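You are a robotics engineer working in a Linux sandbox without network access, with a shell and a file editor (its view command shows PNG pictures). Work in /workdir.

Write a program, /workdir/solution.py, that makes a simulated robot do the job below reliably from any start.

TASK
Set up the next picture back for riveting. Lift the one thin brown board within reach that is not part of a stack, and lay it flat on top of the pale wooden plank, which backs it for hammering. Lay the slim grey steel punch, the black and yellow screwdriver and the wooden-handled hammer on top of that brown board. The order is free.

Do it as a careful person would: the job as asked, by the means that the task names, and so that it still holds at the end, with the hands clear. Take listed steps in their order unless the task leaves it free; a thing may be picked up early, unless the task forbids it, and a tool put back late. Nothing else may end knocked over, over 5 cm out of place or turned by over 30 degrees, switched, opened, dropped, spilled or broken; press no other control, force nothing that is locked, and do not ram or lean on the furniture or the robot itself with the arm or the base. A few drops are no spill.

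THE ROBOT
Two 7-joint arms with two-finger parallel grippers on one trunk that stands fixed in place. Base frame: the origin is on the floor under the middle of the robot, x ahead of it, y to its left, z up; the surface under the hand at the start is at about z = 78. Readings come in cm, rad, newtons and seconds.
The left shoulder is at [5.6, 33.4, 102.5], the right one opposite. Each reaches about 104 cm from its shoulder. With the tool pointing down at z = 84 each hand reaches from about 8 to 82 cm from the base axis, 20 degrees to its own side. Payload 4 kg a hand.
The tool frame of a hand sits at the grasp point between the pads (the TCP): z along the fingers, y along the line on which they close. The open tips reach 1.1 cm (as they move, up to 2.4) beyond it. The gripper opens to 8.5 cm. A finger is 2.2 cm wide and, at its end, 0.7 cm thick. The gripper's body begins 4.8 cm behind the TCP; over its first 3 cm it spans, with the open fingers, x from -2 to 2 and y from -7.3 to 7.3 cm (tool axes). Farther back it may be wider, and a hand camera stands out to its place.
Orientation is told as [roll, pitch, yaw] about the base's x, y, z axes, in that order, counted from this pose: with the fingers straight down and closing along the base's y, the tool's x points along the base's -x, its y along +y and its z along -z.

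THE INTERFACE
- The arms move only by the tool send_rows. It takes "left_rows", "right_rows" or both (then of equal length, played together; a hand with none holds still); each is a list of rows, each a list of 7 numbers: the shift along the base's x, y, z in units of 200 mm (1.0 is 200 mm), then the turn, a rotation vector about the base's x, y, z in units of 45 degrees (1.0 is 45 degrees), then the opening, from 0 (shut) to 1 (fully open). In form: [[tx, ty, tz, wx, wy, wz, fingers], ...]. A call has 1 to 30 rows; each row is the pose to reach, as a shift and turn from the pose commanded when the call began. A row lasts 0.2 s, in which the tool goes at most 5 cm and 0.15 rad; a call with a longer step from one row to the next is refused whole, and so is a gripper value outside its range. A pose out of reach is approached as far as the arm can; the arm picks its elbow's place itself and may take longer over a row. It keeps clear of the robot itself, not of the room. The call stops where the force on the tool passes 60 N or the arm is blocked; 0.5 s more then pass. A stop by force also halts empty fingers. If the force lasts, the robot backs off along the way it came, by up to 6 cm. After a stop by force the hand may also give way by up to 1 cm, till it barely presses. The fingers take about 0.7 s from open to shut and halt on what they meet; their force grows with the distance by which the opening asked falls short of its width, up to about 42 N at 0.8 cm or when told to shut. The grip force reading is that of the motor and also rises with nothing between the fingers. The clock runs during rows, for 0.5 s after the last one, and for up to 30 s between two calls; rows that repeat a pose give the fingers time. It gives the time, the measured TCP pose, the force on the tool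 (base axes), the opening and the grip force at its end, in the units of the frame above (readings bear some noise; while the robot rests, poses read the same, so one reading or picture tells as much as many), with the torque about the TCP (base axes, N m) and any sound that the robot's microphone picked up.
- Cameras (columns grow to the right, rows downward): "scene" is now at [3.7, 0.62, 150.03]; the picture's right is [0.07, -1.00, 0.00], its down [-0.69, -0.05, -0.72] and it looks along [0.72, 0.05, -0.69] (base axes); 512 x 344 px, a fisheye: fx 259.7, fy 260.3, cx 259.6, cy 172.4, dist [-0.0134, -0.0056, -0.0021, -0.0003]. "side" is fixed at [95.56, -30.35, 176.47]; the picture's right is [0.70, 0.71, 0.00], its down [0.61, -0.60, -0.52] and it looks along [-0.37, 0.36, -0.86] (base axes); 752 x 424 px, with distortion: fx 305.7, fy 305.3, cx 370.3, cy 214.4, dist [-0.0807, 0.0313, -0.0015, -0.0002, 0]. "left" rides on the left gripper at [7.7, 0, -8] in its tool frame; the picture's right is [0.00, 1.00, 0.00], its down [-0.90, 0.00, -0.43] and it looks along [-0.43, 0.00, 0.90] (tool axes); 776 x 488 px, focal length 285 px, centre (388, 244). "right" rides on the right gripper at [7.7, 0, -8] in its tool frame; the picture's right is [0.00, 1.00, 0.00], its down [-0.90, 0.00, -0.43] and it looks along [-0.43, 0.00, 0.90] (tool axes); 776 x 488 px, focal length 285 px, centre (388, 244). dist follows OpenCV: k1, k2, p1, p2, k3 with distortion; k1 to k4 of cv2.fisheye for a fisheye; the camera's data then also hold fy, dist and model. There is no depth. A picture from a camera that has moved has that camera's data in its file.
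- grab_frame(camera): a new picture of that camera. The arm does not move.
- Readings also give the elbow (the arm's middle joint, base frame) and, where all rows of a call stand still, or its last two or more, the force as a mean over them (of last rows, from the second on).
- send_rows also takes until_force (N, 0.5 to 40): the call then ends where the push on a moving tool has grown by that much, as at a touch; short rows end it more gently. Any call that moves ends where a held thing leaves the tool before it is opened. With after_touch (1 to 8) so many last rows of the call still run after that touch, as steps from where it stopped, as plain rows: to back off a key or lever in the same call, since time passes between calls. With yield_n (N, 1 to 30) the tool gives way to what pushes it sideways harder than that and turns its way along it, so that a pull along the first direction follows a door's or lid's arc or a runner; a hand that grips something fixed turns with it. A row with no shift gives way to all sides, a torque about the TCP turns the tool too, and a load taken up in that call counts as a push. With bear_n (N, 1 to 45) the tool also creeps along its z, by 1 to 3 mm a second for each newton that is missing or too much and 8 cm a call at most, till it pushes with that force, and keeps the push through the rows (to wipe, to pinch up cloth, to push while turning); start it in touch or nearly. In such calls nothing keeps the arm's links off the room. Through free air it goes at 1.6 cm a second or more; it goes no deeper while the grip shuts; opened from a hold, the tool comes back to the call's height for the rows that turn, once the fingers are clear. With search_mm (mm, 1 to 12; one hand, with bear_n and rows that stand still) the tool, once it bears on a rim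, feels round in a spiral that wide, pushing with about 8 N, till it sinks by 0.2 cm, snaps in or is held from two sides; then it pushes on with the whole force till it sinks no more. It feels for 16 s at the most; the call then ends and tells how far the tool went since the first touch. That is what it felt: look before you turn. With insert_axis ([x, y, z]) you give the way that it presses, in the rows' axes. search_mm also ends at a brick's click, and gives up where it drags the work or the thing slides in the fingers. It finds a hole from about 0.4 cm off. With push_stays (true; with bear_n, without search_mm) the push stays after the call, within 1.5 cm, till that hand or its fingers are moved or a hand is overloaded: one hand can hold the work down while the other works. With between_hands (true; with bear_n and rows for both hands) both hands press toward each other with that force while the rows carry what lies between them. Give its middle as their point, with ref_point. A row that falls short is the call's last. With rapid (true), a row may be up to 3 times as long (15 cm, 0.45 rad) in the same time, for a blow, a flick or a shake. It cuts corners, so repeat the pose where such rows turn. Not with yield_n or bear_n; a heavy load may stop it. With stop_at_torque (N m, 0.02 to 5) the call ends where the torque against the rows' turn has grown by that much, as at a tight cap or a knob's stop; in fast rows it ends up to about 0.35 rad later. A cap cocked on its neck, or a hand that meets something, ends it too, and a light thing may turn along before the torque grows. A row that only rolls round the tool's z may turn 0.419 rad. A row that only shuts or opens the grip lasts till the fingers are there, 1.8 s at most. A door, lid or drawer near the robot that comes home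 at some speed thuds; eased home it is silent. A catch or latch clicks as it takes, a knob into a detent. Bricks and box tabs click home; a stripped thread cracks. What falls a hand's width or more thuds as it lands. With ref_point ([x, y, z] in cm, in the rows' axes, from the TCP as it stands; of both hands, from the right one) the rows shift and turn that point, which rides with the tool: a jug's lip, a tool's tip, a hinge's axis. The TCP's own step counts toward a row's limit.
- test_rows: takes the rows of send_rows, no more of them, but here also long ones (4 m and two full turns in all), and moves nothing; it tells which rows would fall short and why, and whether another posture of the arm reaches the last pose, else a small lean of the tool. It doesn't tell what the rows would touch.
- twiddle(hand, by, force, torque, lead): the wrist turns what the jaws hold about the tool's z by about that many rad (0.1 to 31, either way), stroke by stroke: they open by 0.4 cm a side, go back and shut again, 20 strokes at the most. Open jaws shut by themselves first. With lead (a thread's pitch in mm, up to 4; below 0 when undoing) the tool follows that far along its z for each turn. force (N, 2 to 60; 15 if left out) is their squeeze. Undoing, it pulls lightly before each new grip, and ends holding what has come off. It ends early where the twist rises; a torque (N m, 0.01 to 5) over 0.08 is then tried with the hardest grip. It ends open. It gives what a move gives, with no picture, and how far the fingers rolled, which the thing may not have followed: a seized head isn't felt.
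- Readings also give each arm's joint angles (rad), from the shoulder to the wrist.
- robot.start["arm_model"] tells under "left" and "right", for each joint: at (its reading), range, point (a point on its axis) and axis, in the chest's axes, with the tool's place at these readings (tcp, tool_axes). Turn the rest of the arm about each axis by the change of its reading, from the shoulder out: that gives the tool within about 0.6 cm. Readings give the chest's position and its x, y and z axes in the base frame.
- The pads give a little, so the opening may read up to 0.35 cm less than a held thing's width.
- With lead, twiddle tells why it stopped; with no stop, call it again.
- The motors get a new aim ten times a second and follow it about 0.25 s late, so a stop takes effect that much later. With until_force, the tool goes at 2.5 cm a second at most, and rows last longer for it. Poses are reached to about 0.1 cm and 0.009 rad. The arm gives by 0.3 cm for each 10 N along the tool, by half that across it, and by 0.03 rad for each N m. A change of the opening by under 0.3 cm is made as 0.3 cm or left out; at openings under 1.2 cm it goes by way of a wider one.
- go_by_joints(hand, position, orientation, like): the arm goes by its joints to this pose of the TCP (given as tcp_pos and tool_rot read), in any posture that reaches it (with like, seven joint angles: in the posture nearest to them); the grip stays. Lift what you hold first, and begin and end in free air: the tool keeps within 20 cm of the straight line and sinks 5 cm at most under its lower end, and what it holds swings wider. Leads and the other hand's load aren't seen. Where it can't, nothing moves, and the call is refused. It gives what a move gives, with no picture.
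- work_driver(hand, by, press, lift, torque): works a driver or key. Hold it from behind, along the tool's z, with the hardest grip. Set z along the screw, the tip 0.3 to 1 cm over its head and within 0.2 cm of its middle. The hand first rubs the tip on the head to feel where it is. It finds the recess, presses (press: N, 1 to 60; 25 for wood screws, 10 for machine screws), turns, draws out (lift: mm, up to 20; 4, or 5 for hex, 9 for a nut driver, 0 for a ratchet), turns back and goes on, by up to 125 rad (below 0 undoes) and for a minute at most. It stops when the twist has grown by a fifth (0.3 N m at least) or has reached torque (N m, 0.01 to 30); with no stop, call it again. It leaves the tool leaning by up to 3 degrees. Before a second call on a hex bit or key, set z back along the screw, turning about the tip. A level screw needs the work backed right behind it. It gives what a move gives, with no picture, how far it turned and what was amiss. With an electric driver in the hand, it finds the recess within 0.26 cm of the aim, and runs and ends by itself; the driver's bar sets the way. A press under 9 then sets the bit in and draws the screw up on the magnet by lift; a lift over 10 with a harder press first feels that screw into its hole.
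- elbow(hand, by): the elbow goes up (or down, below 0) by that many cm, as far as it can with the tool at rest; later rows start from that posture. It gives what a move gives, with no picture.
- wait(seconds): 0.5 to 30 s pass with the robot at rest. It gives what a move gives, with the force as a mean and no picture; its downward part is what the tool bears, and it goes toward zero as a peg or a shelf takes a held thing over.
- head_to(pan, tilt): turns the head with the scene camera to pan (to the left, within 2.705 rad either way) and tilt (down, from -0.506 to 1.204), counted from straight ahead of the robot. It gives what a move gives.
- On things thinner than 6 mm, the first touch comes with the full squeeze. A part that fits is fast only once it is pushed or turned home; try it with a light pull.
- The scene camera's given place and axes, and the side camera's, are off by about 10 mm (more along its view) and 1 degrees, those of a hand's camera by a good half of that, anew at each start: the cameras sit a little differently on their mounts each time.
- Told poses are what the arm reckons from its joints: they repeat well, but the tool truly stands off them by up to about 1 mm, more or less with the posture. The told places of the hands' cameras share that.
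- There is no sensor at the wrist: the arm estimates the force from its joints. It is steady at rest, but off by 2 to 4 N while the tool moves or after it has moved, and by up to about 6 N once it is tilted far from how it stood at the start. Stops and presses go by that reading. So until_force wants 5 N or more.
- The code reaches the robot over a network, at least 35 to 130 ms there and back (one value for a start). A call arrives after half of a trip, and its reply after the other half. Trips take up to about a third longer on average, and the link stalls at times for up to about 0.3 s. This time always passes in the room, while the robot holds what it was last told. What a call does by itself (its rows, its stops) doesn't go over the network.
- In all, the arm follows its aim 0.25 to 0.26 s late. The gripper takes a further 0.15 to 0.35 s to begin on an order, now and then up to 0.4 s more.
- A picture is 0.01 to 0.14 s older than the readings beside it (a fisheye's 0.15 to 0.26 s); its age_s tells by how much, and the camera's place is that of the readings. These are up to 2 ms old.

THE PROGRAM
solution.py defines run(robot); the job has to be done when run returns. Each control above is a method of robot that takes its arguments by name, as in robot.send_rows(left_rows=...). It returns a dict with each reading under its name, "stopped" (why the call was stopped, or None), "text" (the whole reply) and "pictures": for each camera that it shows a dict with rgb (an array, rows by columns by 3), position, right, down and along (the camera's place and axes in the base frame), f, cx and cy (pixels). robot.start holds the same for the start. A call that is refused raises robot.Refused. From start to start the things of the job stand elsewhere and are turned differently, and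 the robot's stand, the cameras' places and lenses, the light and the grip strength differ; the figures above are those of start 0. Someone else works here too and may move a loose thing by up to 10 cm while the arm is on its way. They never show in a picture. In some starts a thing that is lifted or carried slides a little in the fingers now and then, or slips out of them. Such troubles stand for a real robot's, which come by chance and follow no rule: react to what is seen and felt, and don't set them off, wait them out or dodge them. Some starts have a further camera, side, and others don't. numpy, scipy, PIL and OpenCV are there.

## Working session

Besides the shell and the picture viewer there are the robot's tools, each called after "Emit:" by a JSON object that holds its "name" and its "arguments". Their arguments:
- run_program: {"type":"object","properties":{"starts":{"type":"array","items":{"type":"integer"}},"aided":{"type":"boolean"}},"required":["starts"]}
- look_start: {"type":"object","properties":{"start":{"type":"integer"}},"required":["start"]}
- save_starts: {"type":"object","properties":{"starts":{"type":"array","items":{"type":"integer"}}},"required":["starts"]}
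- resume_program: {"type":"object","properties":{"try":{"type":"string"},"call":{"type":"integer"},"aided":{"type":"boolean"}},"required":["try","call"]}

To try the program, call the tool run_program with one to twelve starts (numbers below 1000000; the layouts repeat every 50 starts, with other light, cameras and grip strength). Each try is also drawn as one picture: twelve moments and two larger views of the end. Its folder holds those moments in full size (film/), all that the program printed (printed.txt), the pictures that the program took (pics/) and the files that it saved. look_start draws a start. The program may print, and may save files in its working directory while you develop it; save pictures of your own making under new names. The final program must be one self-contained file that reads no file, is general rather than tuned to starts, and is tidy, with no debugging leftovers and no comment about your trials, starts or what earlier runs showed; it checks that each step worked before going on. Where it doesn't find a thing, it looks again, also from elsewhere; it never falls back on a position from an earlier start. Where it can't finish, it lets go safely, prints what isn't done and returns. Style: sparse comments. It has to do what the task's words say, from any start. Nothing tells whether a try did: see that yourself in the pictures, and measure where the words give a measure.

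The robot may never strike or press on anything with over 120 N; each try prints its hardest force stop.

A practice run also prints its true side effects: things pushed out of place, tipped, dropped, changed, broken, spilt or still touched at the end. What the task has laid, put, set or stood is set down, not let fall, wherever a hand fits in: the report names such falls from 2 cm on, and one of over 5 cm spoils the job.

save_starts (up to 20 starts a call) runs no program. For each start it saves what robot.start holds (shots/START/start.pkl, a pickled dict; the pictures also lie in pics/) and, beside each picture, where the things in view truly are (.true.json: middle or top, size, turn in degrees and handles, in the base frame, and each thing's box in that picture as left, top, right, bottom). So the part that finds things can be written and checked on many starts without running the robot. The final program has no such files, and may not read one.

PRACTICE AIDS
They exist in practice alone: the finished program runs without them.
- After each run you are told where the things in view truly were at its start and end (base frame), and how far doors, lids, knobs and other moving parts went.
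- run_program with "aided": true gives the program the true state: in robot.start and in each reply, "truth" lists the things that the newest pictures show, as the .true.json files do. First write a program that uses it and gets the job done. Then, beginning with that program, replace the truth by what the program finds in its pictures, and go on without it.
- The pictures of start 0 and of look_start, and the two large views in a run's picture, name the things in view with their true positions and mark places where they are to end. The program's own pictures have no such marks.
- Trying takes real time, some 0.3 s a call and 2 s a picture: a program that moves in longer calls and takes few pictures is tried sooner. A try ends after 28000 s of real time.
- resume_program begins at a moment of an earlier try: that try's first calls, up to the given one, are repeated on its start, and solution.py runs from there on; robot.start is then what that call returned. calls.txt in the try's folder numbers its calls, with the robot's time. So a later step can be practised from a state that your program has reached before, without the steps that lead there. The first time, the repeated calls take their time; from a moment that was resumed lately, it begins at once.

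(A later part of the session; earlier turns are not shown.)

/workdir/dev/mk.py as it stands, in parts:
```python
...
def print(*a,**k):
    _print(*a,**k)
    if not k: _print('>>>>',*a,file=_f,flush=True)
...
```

Emit:
{"name": "run_program", "arguments": {"starts": [112,113,114,115,116,117,118,119,120,121,122,123]}}

```text
start 112: the program ran to its end; ended at 1348 s after 978 calls; force stops 0; side effects: screwdriver was let fall 3 cm into its place; picture: runs/034_start112/film.png
truly, at the start (base frame, cm): work board middle [72.0, 23.0, 87.4], turned -90.0 degrees; scrap plank middle [39.1, 19.3, 78.6], turned -89.0 degrees; nail punch middle [65.7, -10.0, 78.5], turned 16.0 degrees; screwdriver middle [91.1, -18.7, 78.9], turned 65.0 degrees; hammer middle [71.6, -19.6, 79.2], turned -173.0 degrees; hand cleaner tub middle [72.0, 23.0, 82.5], turned -90.0 degrees; picture hanger middle [71.3, 0.7, 78.1], turned -150.0 degrees; ink pad middle [64.0, 59.0, 78.8], turned -90.0 degrees
truly, at the end (base frame, cm): work board middle [38.9, 19.6, 79.3], turned -89.0 degrees; scrap plank middle [39.1, 19.3, 78.6], turned -89.0 degrees; nail punch middle [40.8, 19.4, 80.0], turned 91.0 degrees; screwdriver middle [95.7, -24.5, 78.8], turned 42.0 degrees; hammer middle [34.4, 18.5, 80.7], turned -90.0 degrees; paint brush middle [39.0, 80.0, 78.8], turned -82.0 degrees; hand cleaner tub middle [72.0, 23.0, 82.5], turned -90.0 degrees
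truly, parts that move: picture hanger ring turns from 0 (shut) to 100 (open) degrees: -2.9 at the start, -6.6 to 26.6 on the way, 26.6 at the end; picture hanger ring turns from 0 (shut) to 100 (open) degrees: 26.7 at the start, 26.6 to 26.7 on the way, 26.6 at the end; picture hanger ring turns from 0 (shut) to 100 (open) degrees: -6.9 at the start, -6.9 to -6.6 on the way, -6.6 at the end; picture hanger ring turns from 0 (shut) to 100 (open) degrees: 29.5 at the start, 29.5 to 29.6 on the way, 29.6 at the end; picture hanger ring turns from 0 (shut) to 100 (open) degrees: 5.9 at the start, 5.9 to 5.9 on the way, 5.9 at the end; picture hanger ring turns from 0 (shut) to 100 (open) degrees: -2.9 at the start, -2.9 to -2.9 on the way, -2.9 at the end; picture hanger ring turns from 0 (shut) to 100 (open) degrees: 26.6 at the start, 26.6 to 26.6 on the way, 26.6 at the end; picture hanger ring turns from 0 (shut) to 100 (open) degrees: 18.8 at the start, 18.8 to 18.8 on the way, 18.8 at the end
Trying again: the screwdriver did not come along.
Trying again: found no way to move the screwdriver.
Trying again: found no way to move the screwdriver.
Trying again: the screwdriver is not plain to see where it seemed to be.
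Trying again: the screwdriver is not plain to see where it seemed to be.
Trying again: the screwdriver is not plain to see where it seemed to be.
Trying again: the screwdriver is not plain to see where it seemed to be.
Trying again: the screwdriver is not plain to see where it seemed to be.
Leaving the screwdriver for now.
Trying again: found no way to move the screwdriver.
Trying again: found no way to move the screwdriver.
Trying again: the screwdriver is not plain to see where it seemed to be.
Trying again: the screwdriver is not plain to see where it seemed to be.
Trying again: the screwdriver is not plain to see where it seemed to be.
Trying again: the screwdriver is not plain to see where it seemed to be.
Trying again: the screwdriver is not plain to see where it seemed to be.
Trying again: the screwdriver is not plain to see where it seemed to be.
Leaving the screwdriver for now.
Trying again: the screwdriver is not plain to see where it seemed to be.
Trying again: the screwdriver is not plain to see where it seemed to be.
Trying again: found no way to move the screwdriver.
Trying again: found no way to move the screwdriver.
Trying again: found no way to move the screwdriver.
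Trying again: the screwdriver is not plain to see where it seemed to be.
Trying again: the screwdriver is not plain to see where it seemed to be.
Trying again: the screwdriver is not plain to see where it seemed to be.
Leaving the screwdriver for now.
Not done: screwdriver.

start 113: the program ran to its end; ended at 305 s after 182 calls; force stops 0; side effects: none; picture: runs/034_start113/film.png
truly, at the start (base frame, cm): work board middle [72.0, 23.0, 87.4], turned -90.0 degrees; scrap plank middle [41.7, 29.7, 78.6], turned -69.0 degrees; nail punch middle [61.1, -10.7, 78.5], turned -25.0 degrees; screwdriver middle [57.1, -24.0, 78.9], turned 132.0 degrees; hammer middle [90.3, 0.8, 79.2], turned -15.0 degrees; picture hanger middle [71.3, 0.7, 78.1], turned -150.0 degrees
truly, at the end (base frame, cm): work board middle [41.4, 29.8, 79.3], turned -69.0 degrees; scrap plank middle [41.7, 29.7, 78.6], turned -69.0 degrees; nail punch middle [44.5, 26.6, 80.0], turned 111.0 degrees; screwdriver middle [47.4, 31.8, 80.3], turned 112.0 degrees; hammer middle [36.9, 27.6, 80.7], turned 111.0 degrees; lid middle [72.0, 23.0, 86.8], turned -90.0 degrees; hand cleaner tub middle [72.0, 23.0, 82.5], turned -90.0 degrees; paint brush middle [39.0, 80.0, 78.8], turned -82.0 degrees
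truly, parts that move: picture hanger ring turns from 0 (shut) to 100 (open) degrees: -2.9 at the start, -2.9 to -2.9 on the way, -2.9 at the end; picture hanger ring turns from 0 (shut) to 100 (open) degrees: 26.7 at the start, 26.7 to 26.7 on the way, 26.7 at the end; picture hanger ring turns from 0 (shut) to 100 (open) degrees: -6.9 at the start, -6.9 to -6.9 on the way, -6.9 at the end; picture hanger ring turns from 0 (shut) to 100 (open) degrees: 29.5 at the start, 29.5 to 29.5 on the way, 29.5 at the end; picture hanger ring turns from 0 (shut) to 100 (open) degrees: 5.9 at the start, 5.9 to 5.9 on the way, 5.9 at the end; picture hanger ring turns from 0 (shut) to 100 (open) degrees: -2.9 at the start, -2.9 to -2.9 on the way, -2.9 at the end; picture hanger ring turns from 0 (shut) to 100 (open) degrees: 26.6 at the start, 26.6 to 26.6 on the way, 26.6 at the end; picture hanger ring turns from 0 (shut) to 100 (open) degrees: 10.4 at the start, 10.4 to 10.4 on the way, 10.4 at the end
The board and the three tools are in place.

start 114: the program ran to its end; ended at 422 s after 276 calls; force stops 0; side effects: none; picture: runs/034_start114/film.png
truly, at the start (base frame, cm): work board middle [72.0, 18.0, 87.4], turned -90.0 degrees; scrap plank middle [43.8, 21.4, 78.6], turned 17.0 degrees; nail punch middle [42.5, -7.5, 78.5], turned 162.0 degrees; screwdriver middle [95.4, -19.1, 78.9], turned 2.0 degrees; hammer middle [75.7, 4.8, 79.2], turned -173.0 degrees; hand cleaner tub middle [72.0, 18.0, 82.5], turned -90.0 degrees; picture hanger middle [71.3, -4.3, 78.1], turned -150.0 degrees
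truly, at the end (base frame, cm): work board middle [43.7, 21.7, 79.3], turned -74.0 degrees; scrap plank middle [43.8, 21.4, 78.6], turned 17.0 degrees; nail punch middle [45.6, 21.8, 80.0], turned 106.0 degrees; screwdriver middle [49.7, 23.3, 80.3], turned 107.0 degrees; hammer middle [39.6, 19.7, 80.7], turned -73.0 degrees; lid middle [72.0, 18.0, 86.8], turned -90.0 degrees; hand cleaner tub middle [72.0, 18.0, 82.5], turned -90.0 degrees; paint brush middle [39.0, 75.0, 78.8], turned -82.0 degrees; glue bottle middle [39.0, 91.0, 86.7], turned -80.0 degrees
truly, parts that move: picture hanger ring turns from 0 (shut) to 100 (open) degrees: -2.9 at the start, -2.9 to -2.9 on the way, -2.9 at the end; picture hanger ring turns from 0 (shut) to 100 (open) degrees: 26.7 at the start, 26.6 to 26.7 on the way, 26.6 at the end; picture hanger ring turns from 0 (shut) to 100 (open) degrees: 29.5 at the start, 29.5 to 29.6 on the way, 29.6 at the end; picture hanger ring turns from 0 (shut) to 100 (open) degrees: 5.9 at the start, 5.9 to 5.9 on the way, 5.9 at the end; picture hanger ring turns from 0 (shut) to 100 (open) degrees: -2.9 at the start, -2.9 to -2.9 on the way, -2.9 at the end; picture hanger ring turns from 0 (shut) to 100 (open) degrees: 26.6 at the start, 26.6 to 26.6 on the way, 26.6 at the end; picture hanger ring turns from 0 (shut) to 100 (open) degrees: 18.8 at the start, 18.8 to 18.8 on the way, 18.8 at the end; picture hanger ring turns from 0 (shut) to 100 (open) degrees: -6.9 at the start, -6.9 to -6.6 on the way, -6.6 at the end
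Trying again: the move was cut short.
Trying again: the screwdriver did not come along.
Trying again: the hammer did not come along.
The board and the three tools are in place.

start 115: the program ran to its end; ended at 350 s after 227 calls; force stops 0; side effects: none; picture: runs/034_start115/film.png
truly, at the start (base frame, cm): work board middle [67.0, 23.0, 87.4], turned -90.0 degrees; scrap plank middle [36.1, 35.3, 78.6], turned 76.0 degrees; nail punch middle [50.9, -40.8, 78.5], turned -74.0 degrees; screwdriver middle [87.2, -1.3, 78.9], turned 8.0 degrees; hammer middle [68.6, -17.0, 79.2], turned -145.0 degrees; hand cleaner tub middle [67.0, 23.0, 82.5], turned -90.0 degrees; picture hanger ring middle [67.1, -0.7, 78.1], turned to -2.9 degrees (shut 0.0, open 100.0); picture hanger middle [66.3, 0.7, 78.1], turned -150.0 degrees; mortar crumb middle [78.7, 30.9, 77.6], turned -90.0 degrees; tile shard middle [74.1, 50.3, 77.5], turned -90.0 degrees; ink pad middle [59.0, 59.0, 78.8], turned -90.0 degrees; tile shard middle [86.2, 21.7, 77.5], turned -90.0 degrees; mortar lump middle [79.5, 50.9, 77.8], turned -90.0 degrees; mortar lump middle [74.7, 57.4, 78.3], turned -90.0 degrees
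truly, at the end (base frame, cm): work board middle [36.2, 35.2, 79.3], turned -89.0 degrees; scrap plank middle [36.1, 35.3, 78.6], turned 76.0 degrees; nail punch middle [37.9, 34.1, 80.0], turned 91.0 degrees; screwdriver middle [42.1, 37.4, 80.4], turned 91.0 degrees; hammer middle [31.5, 35.0, 80.7], turned -89.0 degrees; lid middle [67.0, 23.0, 86.8], turned -90.0 degrees; paint brush middle [34.0, 80.0, 78.8], turned -82.0 degrees; hand cleaner tub middle [67.0, 23.0, 82.5], turned -90.0 degrees; glue bottle middle [34.0, 96.0, 86.7], turned -80.0 degrees
truly, parts that move: picture hanger ring turns from 0 (shut) to 100 (open) degrees: -2.9 at the start, -2.9 to -2.9 on the way, -2.9 at the end; picture hanger ring turns from 0 (shut) to 100 (open) degrees: 26.7 at the start, 26.7 to 26.7 on the way, 26.7 at the end; picture hanger ring turns from 0 (shut) to 100 (open) degrees: -6.9 at the start, -6.9 to -6.9 on the way, -6.9 at the end; picture hanger ring turns from 0 (shut) to 100 (open) degrees: 29.5 at the start, 29.5 to 29.5 on the way, 29.5 at the end; picture hanger ring turns from 0 (shut) to 100 (open) degrees: 5.9 at the start, 5.9 to 5.9 on the way, 5.9 at the end; picture hanger ring turns from 0 (shut) to 100 (open) degrees: -2.9 at the start, -2.9 to -2.9 on the way, -2.9 at the end; picture hanger ring turns from 0 (shut) to 100 (open) degrees: 26.6 at the start, 26.6 to 26.6 on the way, 26.6 at the end; picture hanger ring turns from 0 (shut) to 100 (open) degrees: 10.4 at the start, 10.4 to 10.4 on the way, 10.4 at the end
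Trying again: the screwdriver is no longer between the fingers.
Trying again: the move was cut short.
The board and the three tools are in place.

start 116: the program ran to its end; ended at 329 s after 213 calls; force stops 0; side effects: none; picture: runs/034_start116/film.png
truly, at the start (base frame, cm): work board middle [77.0, 23.0, 87.4], turned -90.0 degrees; scrap plank middle [47.0, 21.1, 78.6], turned 127.0 degrees; nail punch middle [65.1, -36.5, 78.5], turned -145.0 degrees; screwdriver middle [105.6, -17.7, 78.9], turned -53.0 degrees; hammer middle [61.8, -8.0, 79.2], turned -175.0 degrees; hand cleaner tub middle [77.0, 23.0, 82.5], turned -90.0 degrees; ink pad middle [69.0, 59.0, 78.8], turned -90.0 degrees
truly, at the end (base frame, cm): work board middle [45.7, 22.8, 79.3], turned -53.0 degrees; scrap plank middle [47.0, 21.1, 78.6], turned 127.0 degrees; nail punch middle [47.5, 23.8, 80.0], turned -53.0 degrees; screwdriver middle [51.8, 24.8, 80.4], turned 112.0 degrees; hammer middle [43.2, 18.2, 80.7], turned 127.0 degrees; lid middle [77.0, 23.0, 86.8], turned -90.0 degrees; hand cleaner tub middle [77.0, 23.0, 82.5], turned -90.0 degrees; paint brush middle [44.0, 80.0, 78.8], turned -82.0 degrees; picture hanger middle [76.3, 0.7, 78.1], turned -150.0 degrees
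truly, parts that move: picture hanger ring turns from 0 (shut) to 100 (open) degrees: -2.9 at the start, -2.9 to 26.7 on the way, 26.7 at the end; picture hanger ring turns from 0 (shut) to 100 (open) degrees: -2.9 at the start, -2.9 to -2.9 on the way, -2.9 at the end; picture hanger ring turns from 0 (shut) to 100 (open) degrees: 26.7 at the start, 26.7 to 26.7 on the way, 26.7 at the end; picture hanger ring turns from 0 (shut) to 100 (open) degrees: 5.9 at the start, 5.9 to 5.9 on the way, 5.9 at the end; picture hanger ring turns from 0 (shut) to 100 (open) degrees: 29.5 at the start, 29.5 to 29.5 on the way, 29.5 at the end; picture hanger ring turns from 0 (shut) to 100 (open) degrees: 10.4 at the start, 10.4 to 10.4 on the way, 10.4 at the end; picture hanger ring turns from 0 (shut) to 100 (open) degrees: 18.8 at the start, 18.8 to 18.8 on the way, 18.8 at the end; picture hanger ring turns from 0 (shut) to 100 (open) degrees: -13.7 at the start, -13.7 to -13.7 on the way, -13.7 at the end
Trying again: the screwdriver left the fingers.
The board and the three tools are in place.

start 117: the program ran to its end; ended at 346 s after 208 calls; force stops 0; side effects: none; picture: runs/034_start117/film.png
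truly, at the start (base frame, cm): work board middle [67.0, 18.0, 87.4], turned -90.0 degrees; scrap plank middle [34.7, 28.0, 78.6], turned 98.0 degrees; nail punch middle [39.8, -32.1, 78.5], turned -130.0 degrees; screwdriver middle [92.6, -12.2, 78.9], turned 105.0 degrees; hammer middle [61.3, -28.1, 79.2], turned -97.0 degrees; picture hanger middle [66.3, -4.3, 78.1], turned -150.0 degrees; tile shard middle [74.1, 45.3, 77.5], turned -90.0 degrees; ink pad middle [59.0, 54.0, 78.8], turned -90.0 degrees
truly, at the end (base frame, cm): work board middle [34.9, 28.1, 79.3], turned -82.0 degrees; scrap plank middle [34.7, 28.0, 78.6], turned 98.0 degrees; nail punch middle [36.6, 28.7, 80.0], turned 98.0 degrees; screwdriver middle [41.0, 29.0, 80.3], turned -81.0 degrees; hammer middle [29.9, 27.8, 80.7], turned 98.0 degrees; paint brush middle [34.0, 75.0, 78.8], turned -82.0 degrees; glue bottle middle [34.0, 91.0, 86.7], turned -80.0 degrees
truly, parts that move: picture hanger ring turns from 0 (shut) to 100 (open) degrees: -2.9 at the start, -2.9 to -2.9 on the way, -2.9 at the end; picture hanger ring turns from 0 (shut) to 100 (open) degrees: 26.7 at the start, 26.7 to 26.7 on the way, 26.7 at the end; picture hanger ring turns from 0 (shut) to 100 (open) degrees: -2.9 at the start, -2.9 to -2.9 on the way, -2.9 at the end; picture hanger ring turns from 0 (shut) to 100 (open) degrees: 29.5 at the start, 29.5 to 29.5 on the way, 29.5 at the end; picture hanger ring turns from 0 (shut) to 100 (open) degrees: 5.9 at the start, 5.9 to 5.9 on the way, 5.9 at the end; picture hanger ring turns from 0 (shut) to 100 (open) degrees: -6.9 at the start, -6.9 to -6.9 on the way, -6.9 at the end; picture hanger ring turns from 0 (shut) to 100 (open) degrees: 10.4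 at the start, 10.4 to 10.4 on the way, 10.4 at the end
Trying again: the screwdriver did not come along.
The board and the three tools are in place.

start 118: the program ran to its end; ended at 357 s after 218 calls; force stops 0; side effects: none; picture: runs/034_start118/film.png
truly, at the start (base frame, cm): work board middle [72.0, 23.0, 87.4], turned -90.0 degrees; scrap plank middle [45.4, 25.7, 78.6], turned 83.0 degrees; nail punch middle [69.0, -24.4, 78.5], turned -79.0 degrees; screwdriver middle [94.2, -3.7, 78.9], turned 61.0 degrees; hammer middle [74.5, 10.3, 79.2], turned -4.0 degrees; hand cleaner tub middle [72.0, 23.0, 82.5], turned -90.0 degrees; picture hanger middle [71.3, 0.7, 78.1], turned -150.0 degrees
truly, at the end (base frame, cm): work board middle [45.4, 25.8, 79.3], turned -98.0 degrees; scrap plank middle [45.4, 25.7, 78.6], turned 83.0 degrees; nail punch middle [47.3, 25.4, 80.0], turned 82.0 degrees; screwdriver middle [51.3, 25.0, 80.4], turned 83.0 degrees; hammer middle [40.6, 26.2, 80.7], turned 82.0 degrees; lid middle [72.0, 23.0, 86.8], turned -90.0 degrees; hand cleaner tub middle [72.0, 23.0, 82.5], turned -90.0 degrees; paint brush middle [39.0, 80.0, 78.8], turned -82.0 degrees; picture hanger middle [71.3, 0.7, 78.1], turned -150.0 degrees
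truly, parts that move: picture hanger ring turns from 0 (shut) to 100 (open) degrees: -2.9 at the start, -2.9 to -2.9 on the way, -2.9 at the end; picture hanger ring turns from 0 (shut) to 100 (open) degrees: 26.7 at the start, 26.7 to 26.7 on the way, 26.7 at the end; picture hanger ring turns from 0 (shut) to 100 (open) degrees: 29.5 at the start, 29.5 to 29.5 on the way, 29.5 at the end; picture hanger ring turns from 0 (shut) to 100 (open) degrees: 5.9 at the start, 5.9 to 5.9 on the way, 5.9 at the end; picture hanger ring turns from 0 (shut) to 100 (open) degrees: -6.9 at the start, -6.9 to -6.9 on the way, -6.9 at the end; picture hanger ring turns from 0 (shut) to 100 (open) degrees: -2.9 at the start, -2.9 to -2.9 on the way, -2.9 at the end; picture hanger ring turns from 0 (shut) to 100 (open) degrees: 26.6 at the start, 26.6 to 26.6 on the way, 26.6 at the end; picture hanger ring turns from 0 (shut) to 100 (open) degrees: -13.7 at the start, -13.7 to -13.7 on the way, -13.7 at the end
Trying again: the hammer is no longer between the fingers.
The board and the three tools are in place.

start 119: the program ran to its end; ended at 414 s after 273 calls; force stops 0; side effects: none; picture: runs/034_start119/film.png
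truly, at the start (base frame, cm): work board middle [72.0, 23.0, 87.4], turned -90.0 degrees; scrap plank middle [41.1, 33.9, 78.6], turned 162.0 degrees; nail punch middle [36.4, -10.2, 78.5], turned 35.0 degrees; screwdriver middle [97.0, -21.4, 78.9], turned 40.0 degrees; hammer middle [85.8, 3.3, 79.2], turned 83.0 degrees; hand cleaner tub middle [72.0, 23.0, 82.5], turned -90.0 degrees; picture hanger middle [71.3, 0.7, 78.1], turned -150.0 degrees; ink pad middle [64.0, 59.0, 78.8], turned -90.0 degrees
truly, at the end (base frame, cm): work board middle [40.7, 34.5, 79.3], turned -58.0 degrees; scrap plank middle [41.1, 33.9, 78.6], turned 162.0 degrees; nail punch middle [45.7, 29.9, 80.0], turned -59.0 degrees; screwdriver middle [47.4, 35.4, 80.3], turned 121.0 degrees; hammer middle [36.1, 32.7, 80.7], turned 121.0 degrees; lid middle [72.0, 23.0, 86.8], turned -90.0 degrees; hand cleaner tub middle [72.0, 23.0, 82.5], turned -90.0 degrees; paint brush middle [39.0, 80.0, 78.8], turned -82.0 degrees
truly, parts that move: picture hanger ring turns from 0 (shut) to 100 (open) degrees: -2.9 at the start, -2.9 to -2.9 on the way, -2.9 at the end; picture hanger ring turns from 0 (shut) to 100 (open) degrees: 26.7 at the start, 26.6 to 26.7 on the way, 26.6 at the end; picture hanger ring turns from 0 (shut) to 100 (open) degrees: -6.9 at the start, -6.9 to -6.6 on the way, -6.6 at the end; picture hanger ring turns from 0 (shut) to 100 (open) degrees: 29.5 at the start, 29.5 to 29.6 on the way, 29.6 at the end; picture hanger ring turns from 0 (shut) to 100 (open) degrees: 5.9 at the start, 5.9 to 5.9 on the way, 5.9 at the end; picture hanger ring turns from 0 (shut) to 100 (open) degrees: -2.9 at the start, -2.9 to -2.9 on the way, -2.9 at the end; picture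 hanger ring turns from 0 (shut) to 100 (open) degrees: 26.6 at the start, 26.6 to 26.6 on the way, 26.6 at the end; picture hanger ring turns from 0 (shut) to 100 (open) degrees: 18.8 at the start, 18.8 to 18.8 on the way, 18.8 at the end
Trying again: the move was cut short.
Trying again: the move was cut short.
Trying again: the hammer is no longer between the fingers.
Trying again: the hammer did not come along.
The board and the three tools are in place.

start 120: the program ran to its end; ended at 319 s after 203 calls; force stops 0; side effects: none; picture: runs/034_start120/film.png
truly, at the start (base frame, cm): work board middle [77.0, 18.0, 87.4], turned -90.0 degrees; scrap plank middle [50.5, -3.4, 78.6], turned -23.0 degrees; nail punch middle [38.4, -27.9, 78.5], turned 17.0 degrees; screwdriver middle [64.9, -37.4, 78.9], turned -128.0 degrees; hammer middle [95.1, -6.0, 79.2], turned 168.0 degrees; hand cleaner tub middle [77.0, 18.0, 82.5], turned -90.0 degrees; picture hanger ring middle [77.1, -5.7, 78.1], turned to -2.9 degrees (shut 0.0, open 100.0); picture hanger middle [76.3, -4.3, 78.1], turned -150.0 degrees; ink pad middle [69.0, 54.0, 78.8], turned -90.0 degrees
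truly, at the end (base frame, cm): work board middle [50.5, -3.3, 79.3], turned -70.0 degrees; scrap plank middle [50.5, -3.4, 78.6], turned -23.0 degrees; nail punch middle [52.2, -2.8, 80.0], turned 110.0 degrees; screwdriver middle [56.2, -1.3, 80.4], turned 109.0 degrees; hammer middle [45.1, -3.1, 80.7], turned 109.0 degrees; paint brush middle [44.0, 75.0, 78.8], turned -82.0 degrees; lid middle [77.0, 18.0, 86.8], turned -90.0 degrees
truly, parts that move: picture hanger ring turns from 0 (shut) to 100 (open) degrees: -2.9 at the start, -2.9 to 26.7 on the way, 26.7 at the end; picture hanger ring turns from 0 (shut) to 100 (open) degrees: -2.9 at the start, -2.9 to -2.9 on the way, -2.9 at the end; picture hanger ring turns from 0 (shut) to 100 (open) degrees: 26.7 at the start, 26.7 to 26.7 on the way, 26.7 at the end; picture hanger ring turns from 0 (shut) to 100 (open) degrees: 29.5 at the start, 29.5 to 29.5 on the way, 29.5 at the end; picture hanger ring turns from 0 (shut) to 100 (open) degrees: 5.9 at the start, 5.9 to 5.9 on the way, 5.9 at the end
Trying again: the screwdriver is no longer between the fingers.
The board and the three tools are in place.

start 121: the program ran to its end; ended at 358 s after 213 calls; force stops 0; side effects: none; picture: runs/034_start121/film.png
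truly, at the start (base frame, cm): work board middle [72.0, 23.0, 87.4], turned -90.0 degrees; scrap plank middle [46.3, 21.6, 78.6], turned -16.0 degrees; nail punch middle [58.3, -41.3, 78.5], turned -114.0 degrees; screwdriver middle [97.5, -1.2, 78.9], turned 84.0 degrees; hammer middle [54.5, -8.4, 79.2], turned -163.0 degrees; hand cleaner tub middle [72.0, 23.0, 82.5], turned -90.0 degrees; ink pad middle [64.0, 59.0, 78.8], turned -90.0 degrees; picture hanger middle [71.3, 0.7, 78.1], turned -150.0 degrees
truly, at the end (base frame, cm): work board middle [46.6, 23.6, 79.3], turned -100.0 degrees; scrap plank middle [46.3, 21.6, 78.6], turned -16.0 degrees; nail punch middle [48.0, 21.4, 80.0], turned 80.0 degrees; screwdriver middle [52.2, 20.8, 80.3], turned 80.0 degrees; hammer middle [41.8, 22.7, 80.7], turned -100.0 degrees; lid middle [72.0, 23.0, 86.8], turned -90.0 degrees; hand cleaner tub middle [72.0, 23.0, 82.5], turned -90.0 degrees; paint brush middle [39.0, 80.0, 78.8], turned -82.0 degrees
truly, parts that move: picture hanger ring turns from 0 (shut) to 100 (open) degrees: -2.9 at the start, -2.9 to -2.9 on the way, -2.9 at the end; picture hanger ring turns from 0 (shut) to 100 (open) degrees: 26.7 at the start, 26.7 to 26.7 on the way, 26.7 at the end; picture hanger ring turns from 0 (shut) to 100 (open) degrees: 29.5 at the start, 29.5 to 29.5 on the way, 29.5 at the end; picture hanger ring turns from 0 (shut) to 100 (open) degrees: -2.9 at the start, -2.9 to -2.9 on the way, -2.9 at the end; picture hanger ring turns from 0 (shut) to 100 (open) degrees: -6.9 at the start, -6.9 to -6.9 on the way, -6.9 at the end; picture hanger ring turns from 0 (shut) to 100 (open) degrees: 5.9 at the start, 5.9 to 5.9 on the way, 5.9 at the end;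 picture hanger ring turns from 0 (shut) to 100 (open) degrees: 26.6 at the start, 26.6 to 26.6 on the way, 26.6 at the end
Trying again: the screwdriver left the fingers.
The board and the three tools are in place.

start 122: the program ran to its end; ended at 307 s after 183 calls; force stops 0; side effects: none; picture: runs/034_start122/film.png
truly, at the start (base frame, cm): work board middle [67.0, 23.0, 87.4], turned -90.0 degrees; scrap plank middle [38.5, 25.5, 78.6], turned -44.0 degrees; nail punch middle [54.2, -43.7, 78.5], turned 52.0 degrees; screwdriver middle [78.0, -18.9, 78.9], turned 175.0 degrees; hammer middle [91.9, -9.3, 79.2], turned -8.0 degrees; hand cleaner tub middle [67.0, 23.0, 82.5], turned -90.0 degrees
truly, at the end (base frame, cm): work board middle [38.2, 25.7, 79.3], turned -71.0 degrees; scrap plank middle [38.5, 25.5, 78.6], turned -44.0 degrees; nail punch middle [39.9, 26.3, 80.0], turned 109.0 degrees; screwdriver middle [44.4, 25.4, 80.3], turned -71.0 degrees; hammer middle [32.9, 25.7, 80.7], turned 109.0 degrees; hand cleaner tub middle [67.0, 23.0, 82.5], turned -90.0 degrees; paint brush middle [34.0, 80.0, 78.8], turned -82.0 degrees
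truly, parts that move: picture hanger ring turns from 0 (shut) to 100 (open) degrees: -2.9 at the start, -2.9 to -2.9 on the way, -2.9 at the end; picture hanger ring turns from 0 (shut) to 100 (open) degrees: 26.7 at the start, 26.7 to 26.7 on the way, 26.7 at the end; picture hanger ring turns from 0 (shut) to 100 (open) degrees: -6.9 at the start, -6.9 to -6.9 on the way, -6.9 at the end; picture hanger ring turns from 0 (shut) to 100 (open) degrees: 29.5 at the start, 29.5 to 29.5 on the way, 29.5 at the end; picture hanger ring turns from 0 (shut) to 100 (open) degrees: 5.9 at the start, 5.9 to 5.9 on the way, 5.9 at the end; picture hanger ring turns from 0 (shut) to 100 (open) degrees: -2.9 at the start, -2.9 to -2.9 on the way, -2.9 at the end; picture hanger ring turns from 0 (shut) to 100 (open) degrees: 26.6 at the start, 26.6 to 26.6 on the way, 26.6 at the end; picture hanger ring turns from 0 (shut) to 100 (open) degrees: 18.8 at the start, 18.8 to 18.8 on the way, 18.8 at the end
The board and the three tools are in place.

start 123: the program ran to its end; ended at 353 s after 232 calls; force stops 0; side effects: none; picture: runs/034_start123/film.png
truly, at the start (base frame, cm): work board middle [72.0, 23.0, 87.4], turned -90.0 degrees; scrap plank middle [44.1, 22.5, 78.6], turned -2.0 degrees; nail punch middle [59.6, -42.9, 78.5], turned 15.0 degrees; screwdriver middle [95.9, -13.3, 78.9], turned -48.0 degrees; hammer middle [64.8, -14.4, 79.2], turned -46.0 degrees; paint brush middle [39.0, 80.0, 78.8], turned -82.0 degrees; glue bottle middle [39.0, 96.0, 86.7], turned -80.0 degrees; rubber stamp middle [60.0, 85.0, 81.9], turned -90.0 degrees; ink pad middle [64.0, 59.0, 78.8], turned -90.0 degrees; picture hanger middle [71.3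, 0.7, 78.1], turned -150.0 degrees
truly, at the end (base frame, cm): work board middle [44.1, 22.7, 79.3], turned -93.0 degrees; scrap plank middle [44.1, 22.5, 78.6], turned -2.0 degrees; nail punch middle [45.8, 22.5, 80.0], turned 88.0 degrees; screwdriver middle [50.2, 22.1, 80.3], turned 87.0 degrees; hammer middle [39.2, 23.0, 80.7], turned 87.0 degrees; lid middle [72.0, 23.0, 86.8], turned -90.0 degrees; hand cleaner tub middle [72.0, 23.0, 82.5], turned -90.0 degrees; paint brush middle [39.0, 80.0, 78.8], turned -82.0 degrees
truly, parts that move: picture hanger ring turns from 0 (shut) to 100 (open) degrees: -2.9 at the start, -2.9 to -2.9 on the way, -2.9 at the end; picture hanger ring turns from 0 (shut) to 100 (open) degrees: 26.7 at the start, 26.7 to 26.7 on the way, 26.7 at the end; picture hanger ring turns from 0 (shut) to 100 (open) degrees: -6.9 at the start, -6.9 to -6.9 on the way, -6.9 at the end; picture hanger ring turns from 0 (shut) to 100 (open) degrees: 29.5 at the start, 29.5 to 29.5 on the way, 29.5 at the end; picture hanger ring turns from 0 (shut) to 100 (open) degrees: 5.9 at the start, 5.9 to 5.9 on the way, 5.9 at the end; picture hanger ring turns from 0 (shut) to 100 (open) degrees: -2.9 at the start, -2.9 to -2.9 on the way, -2.9 at the end; picture hanger ring turns from 0 (shut) to 100 (open) degrees: 26.6 at the start, 26.6 to 26.6 on the way, 26.6 at the end; picture hanger ring turns from 0 (shut) to 100 (open) degrees: 18.8 at the start, 18.8 to 18.8 on the way, 18.8 at the end
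Trying again: the screwdriver did not come along.
Trying again: the hammer did not come along.
The board and the three tools are in place.
```

```bash
cd /workdir/dev; cp ../solution.py final_034.py; ls ../runs/034_start112/pics | grep png | tr '\n' ' ' | cut -c1-700; python - <<'E'
from PIL import Image
import glob,os
fs=sorted(glob.glob('/workdir/runs/034_start112/pics/*_right.png'),key=lambda f:int(os.path.basename(f).split('_')[0]))
fs=[f for f in fs if int(os.path.basename(f).split('_')[0])>100][2:10]
print(fs)
W=Image.new('RGB',(1552,976))
for i,f in enumerate([fs[0],fs[2],fs[3],fs[5]]): W.paste(Image.open(f).convert('RGB'),((i%2)*776,(i//2)*488))
W.save('/workdir/dev/a.png')
E
```

```text
000_left.png 000_right.png 000_scene.png 000_side.png 010_right.png 013_right.png 017_right.png 020_right.png 024_right.png 027_right.png 031_right.png 034_right.png 040_right.png 044_right.png 047_right.png 051_right.png 057_right.png 060_right.png 064_right.png 067_right.png 071_right.png 074_right.png 080_scene.png 083_scene.png 090_scene.png 092_right.png 1002_right.png 1005_right.png 1010_right.png 1013_right.png 1016_right.png 1019_right.png 1022_right.png 1025_right.png 1029_right.png 1032_right.png 106_right.png 109_right.png 115_right.png 118_right.png 123_right.png 137_right.png 140_right.png 143_right.png 147_right.png 151_right.png 154_right.png 159_right.png 162_right.png 169_ri
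['/workdir/runs/034_start112/pics/115_right.png', '/workdir/runs/034_start112/pics/118_right.png', '/workdir/runs/034_start112/pics/123_right.png', '/workdir/runs/034_start112/pics/137_right.png', '/workdir/runs/034_start112/pics/140_right.png', '/workdir/runs/034_start112/pics/143_right.png', '/workdir/runs/034_start112/pics/147_right.png', '/workdir/runs/034_start112/pics/151_right.png']
```

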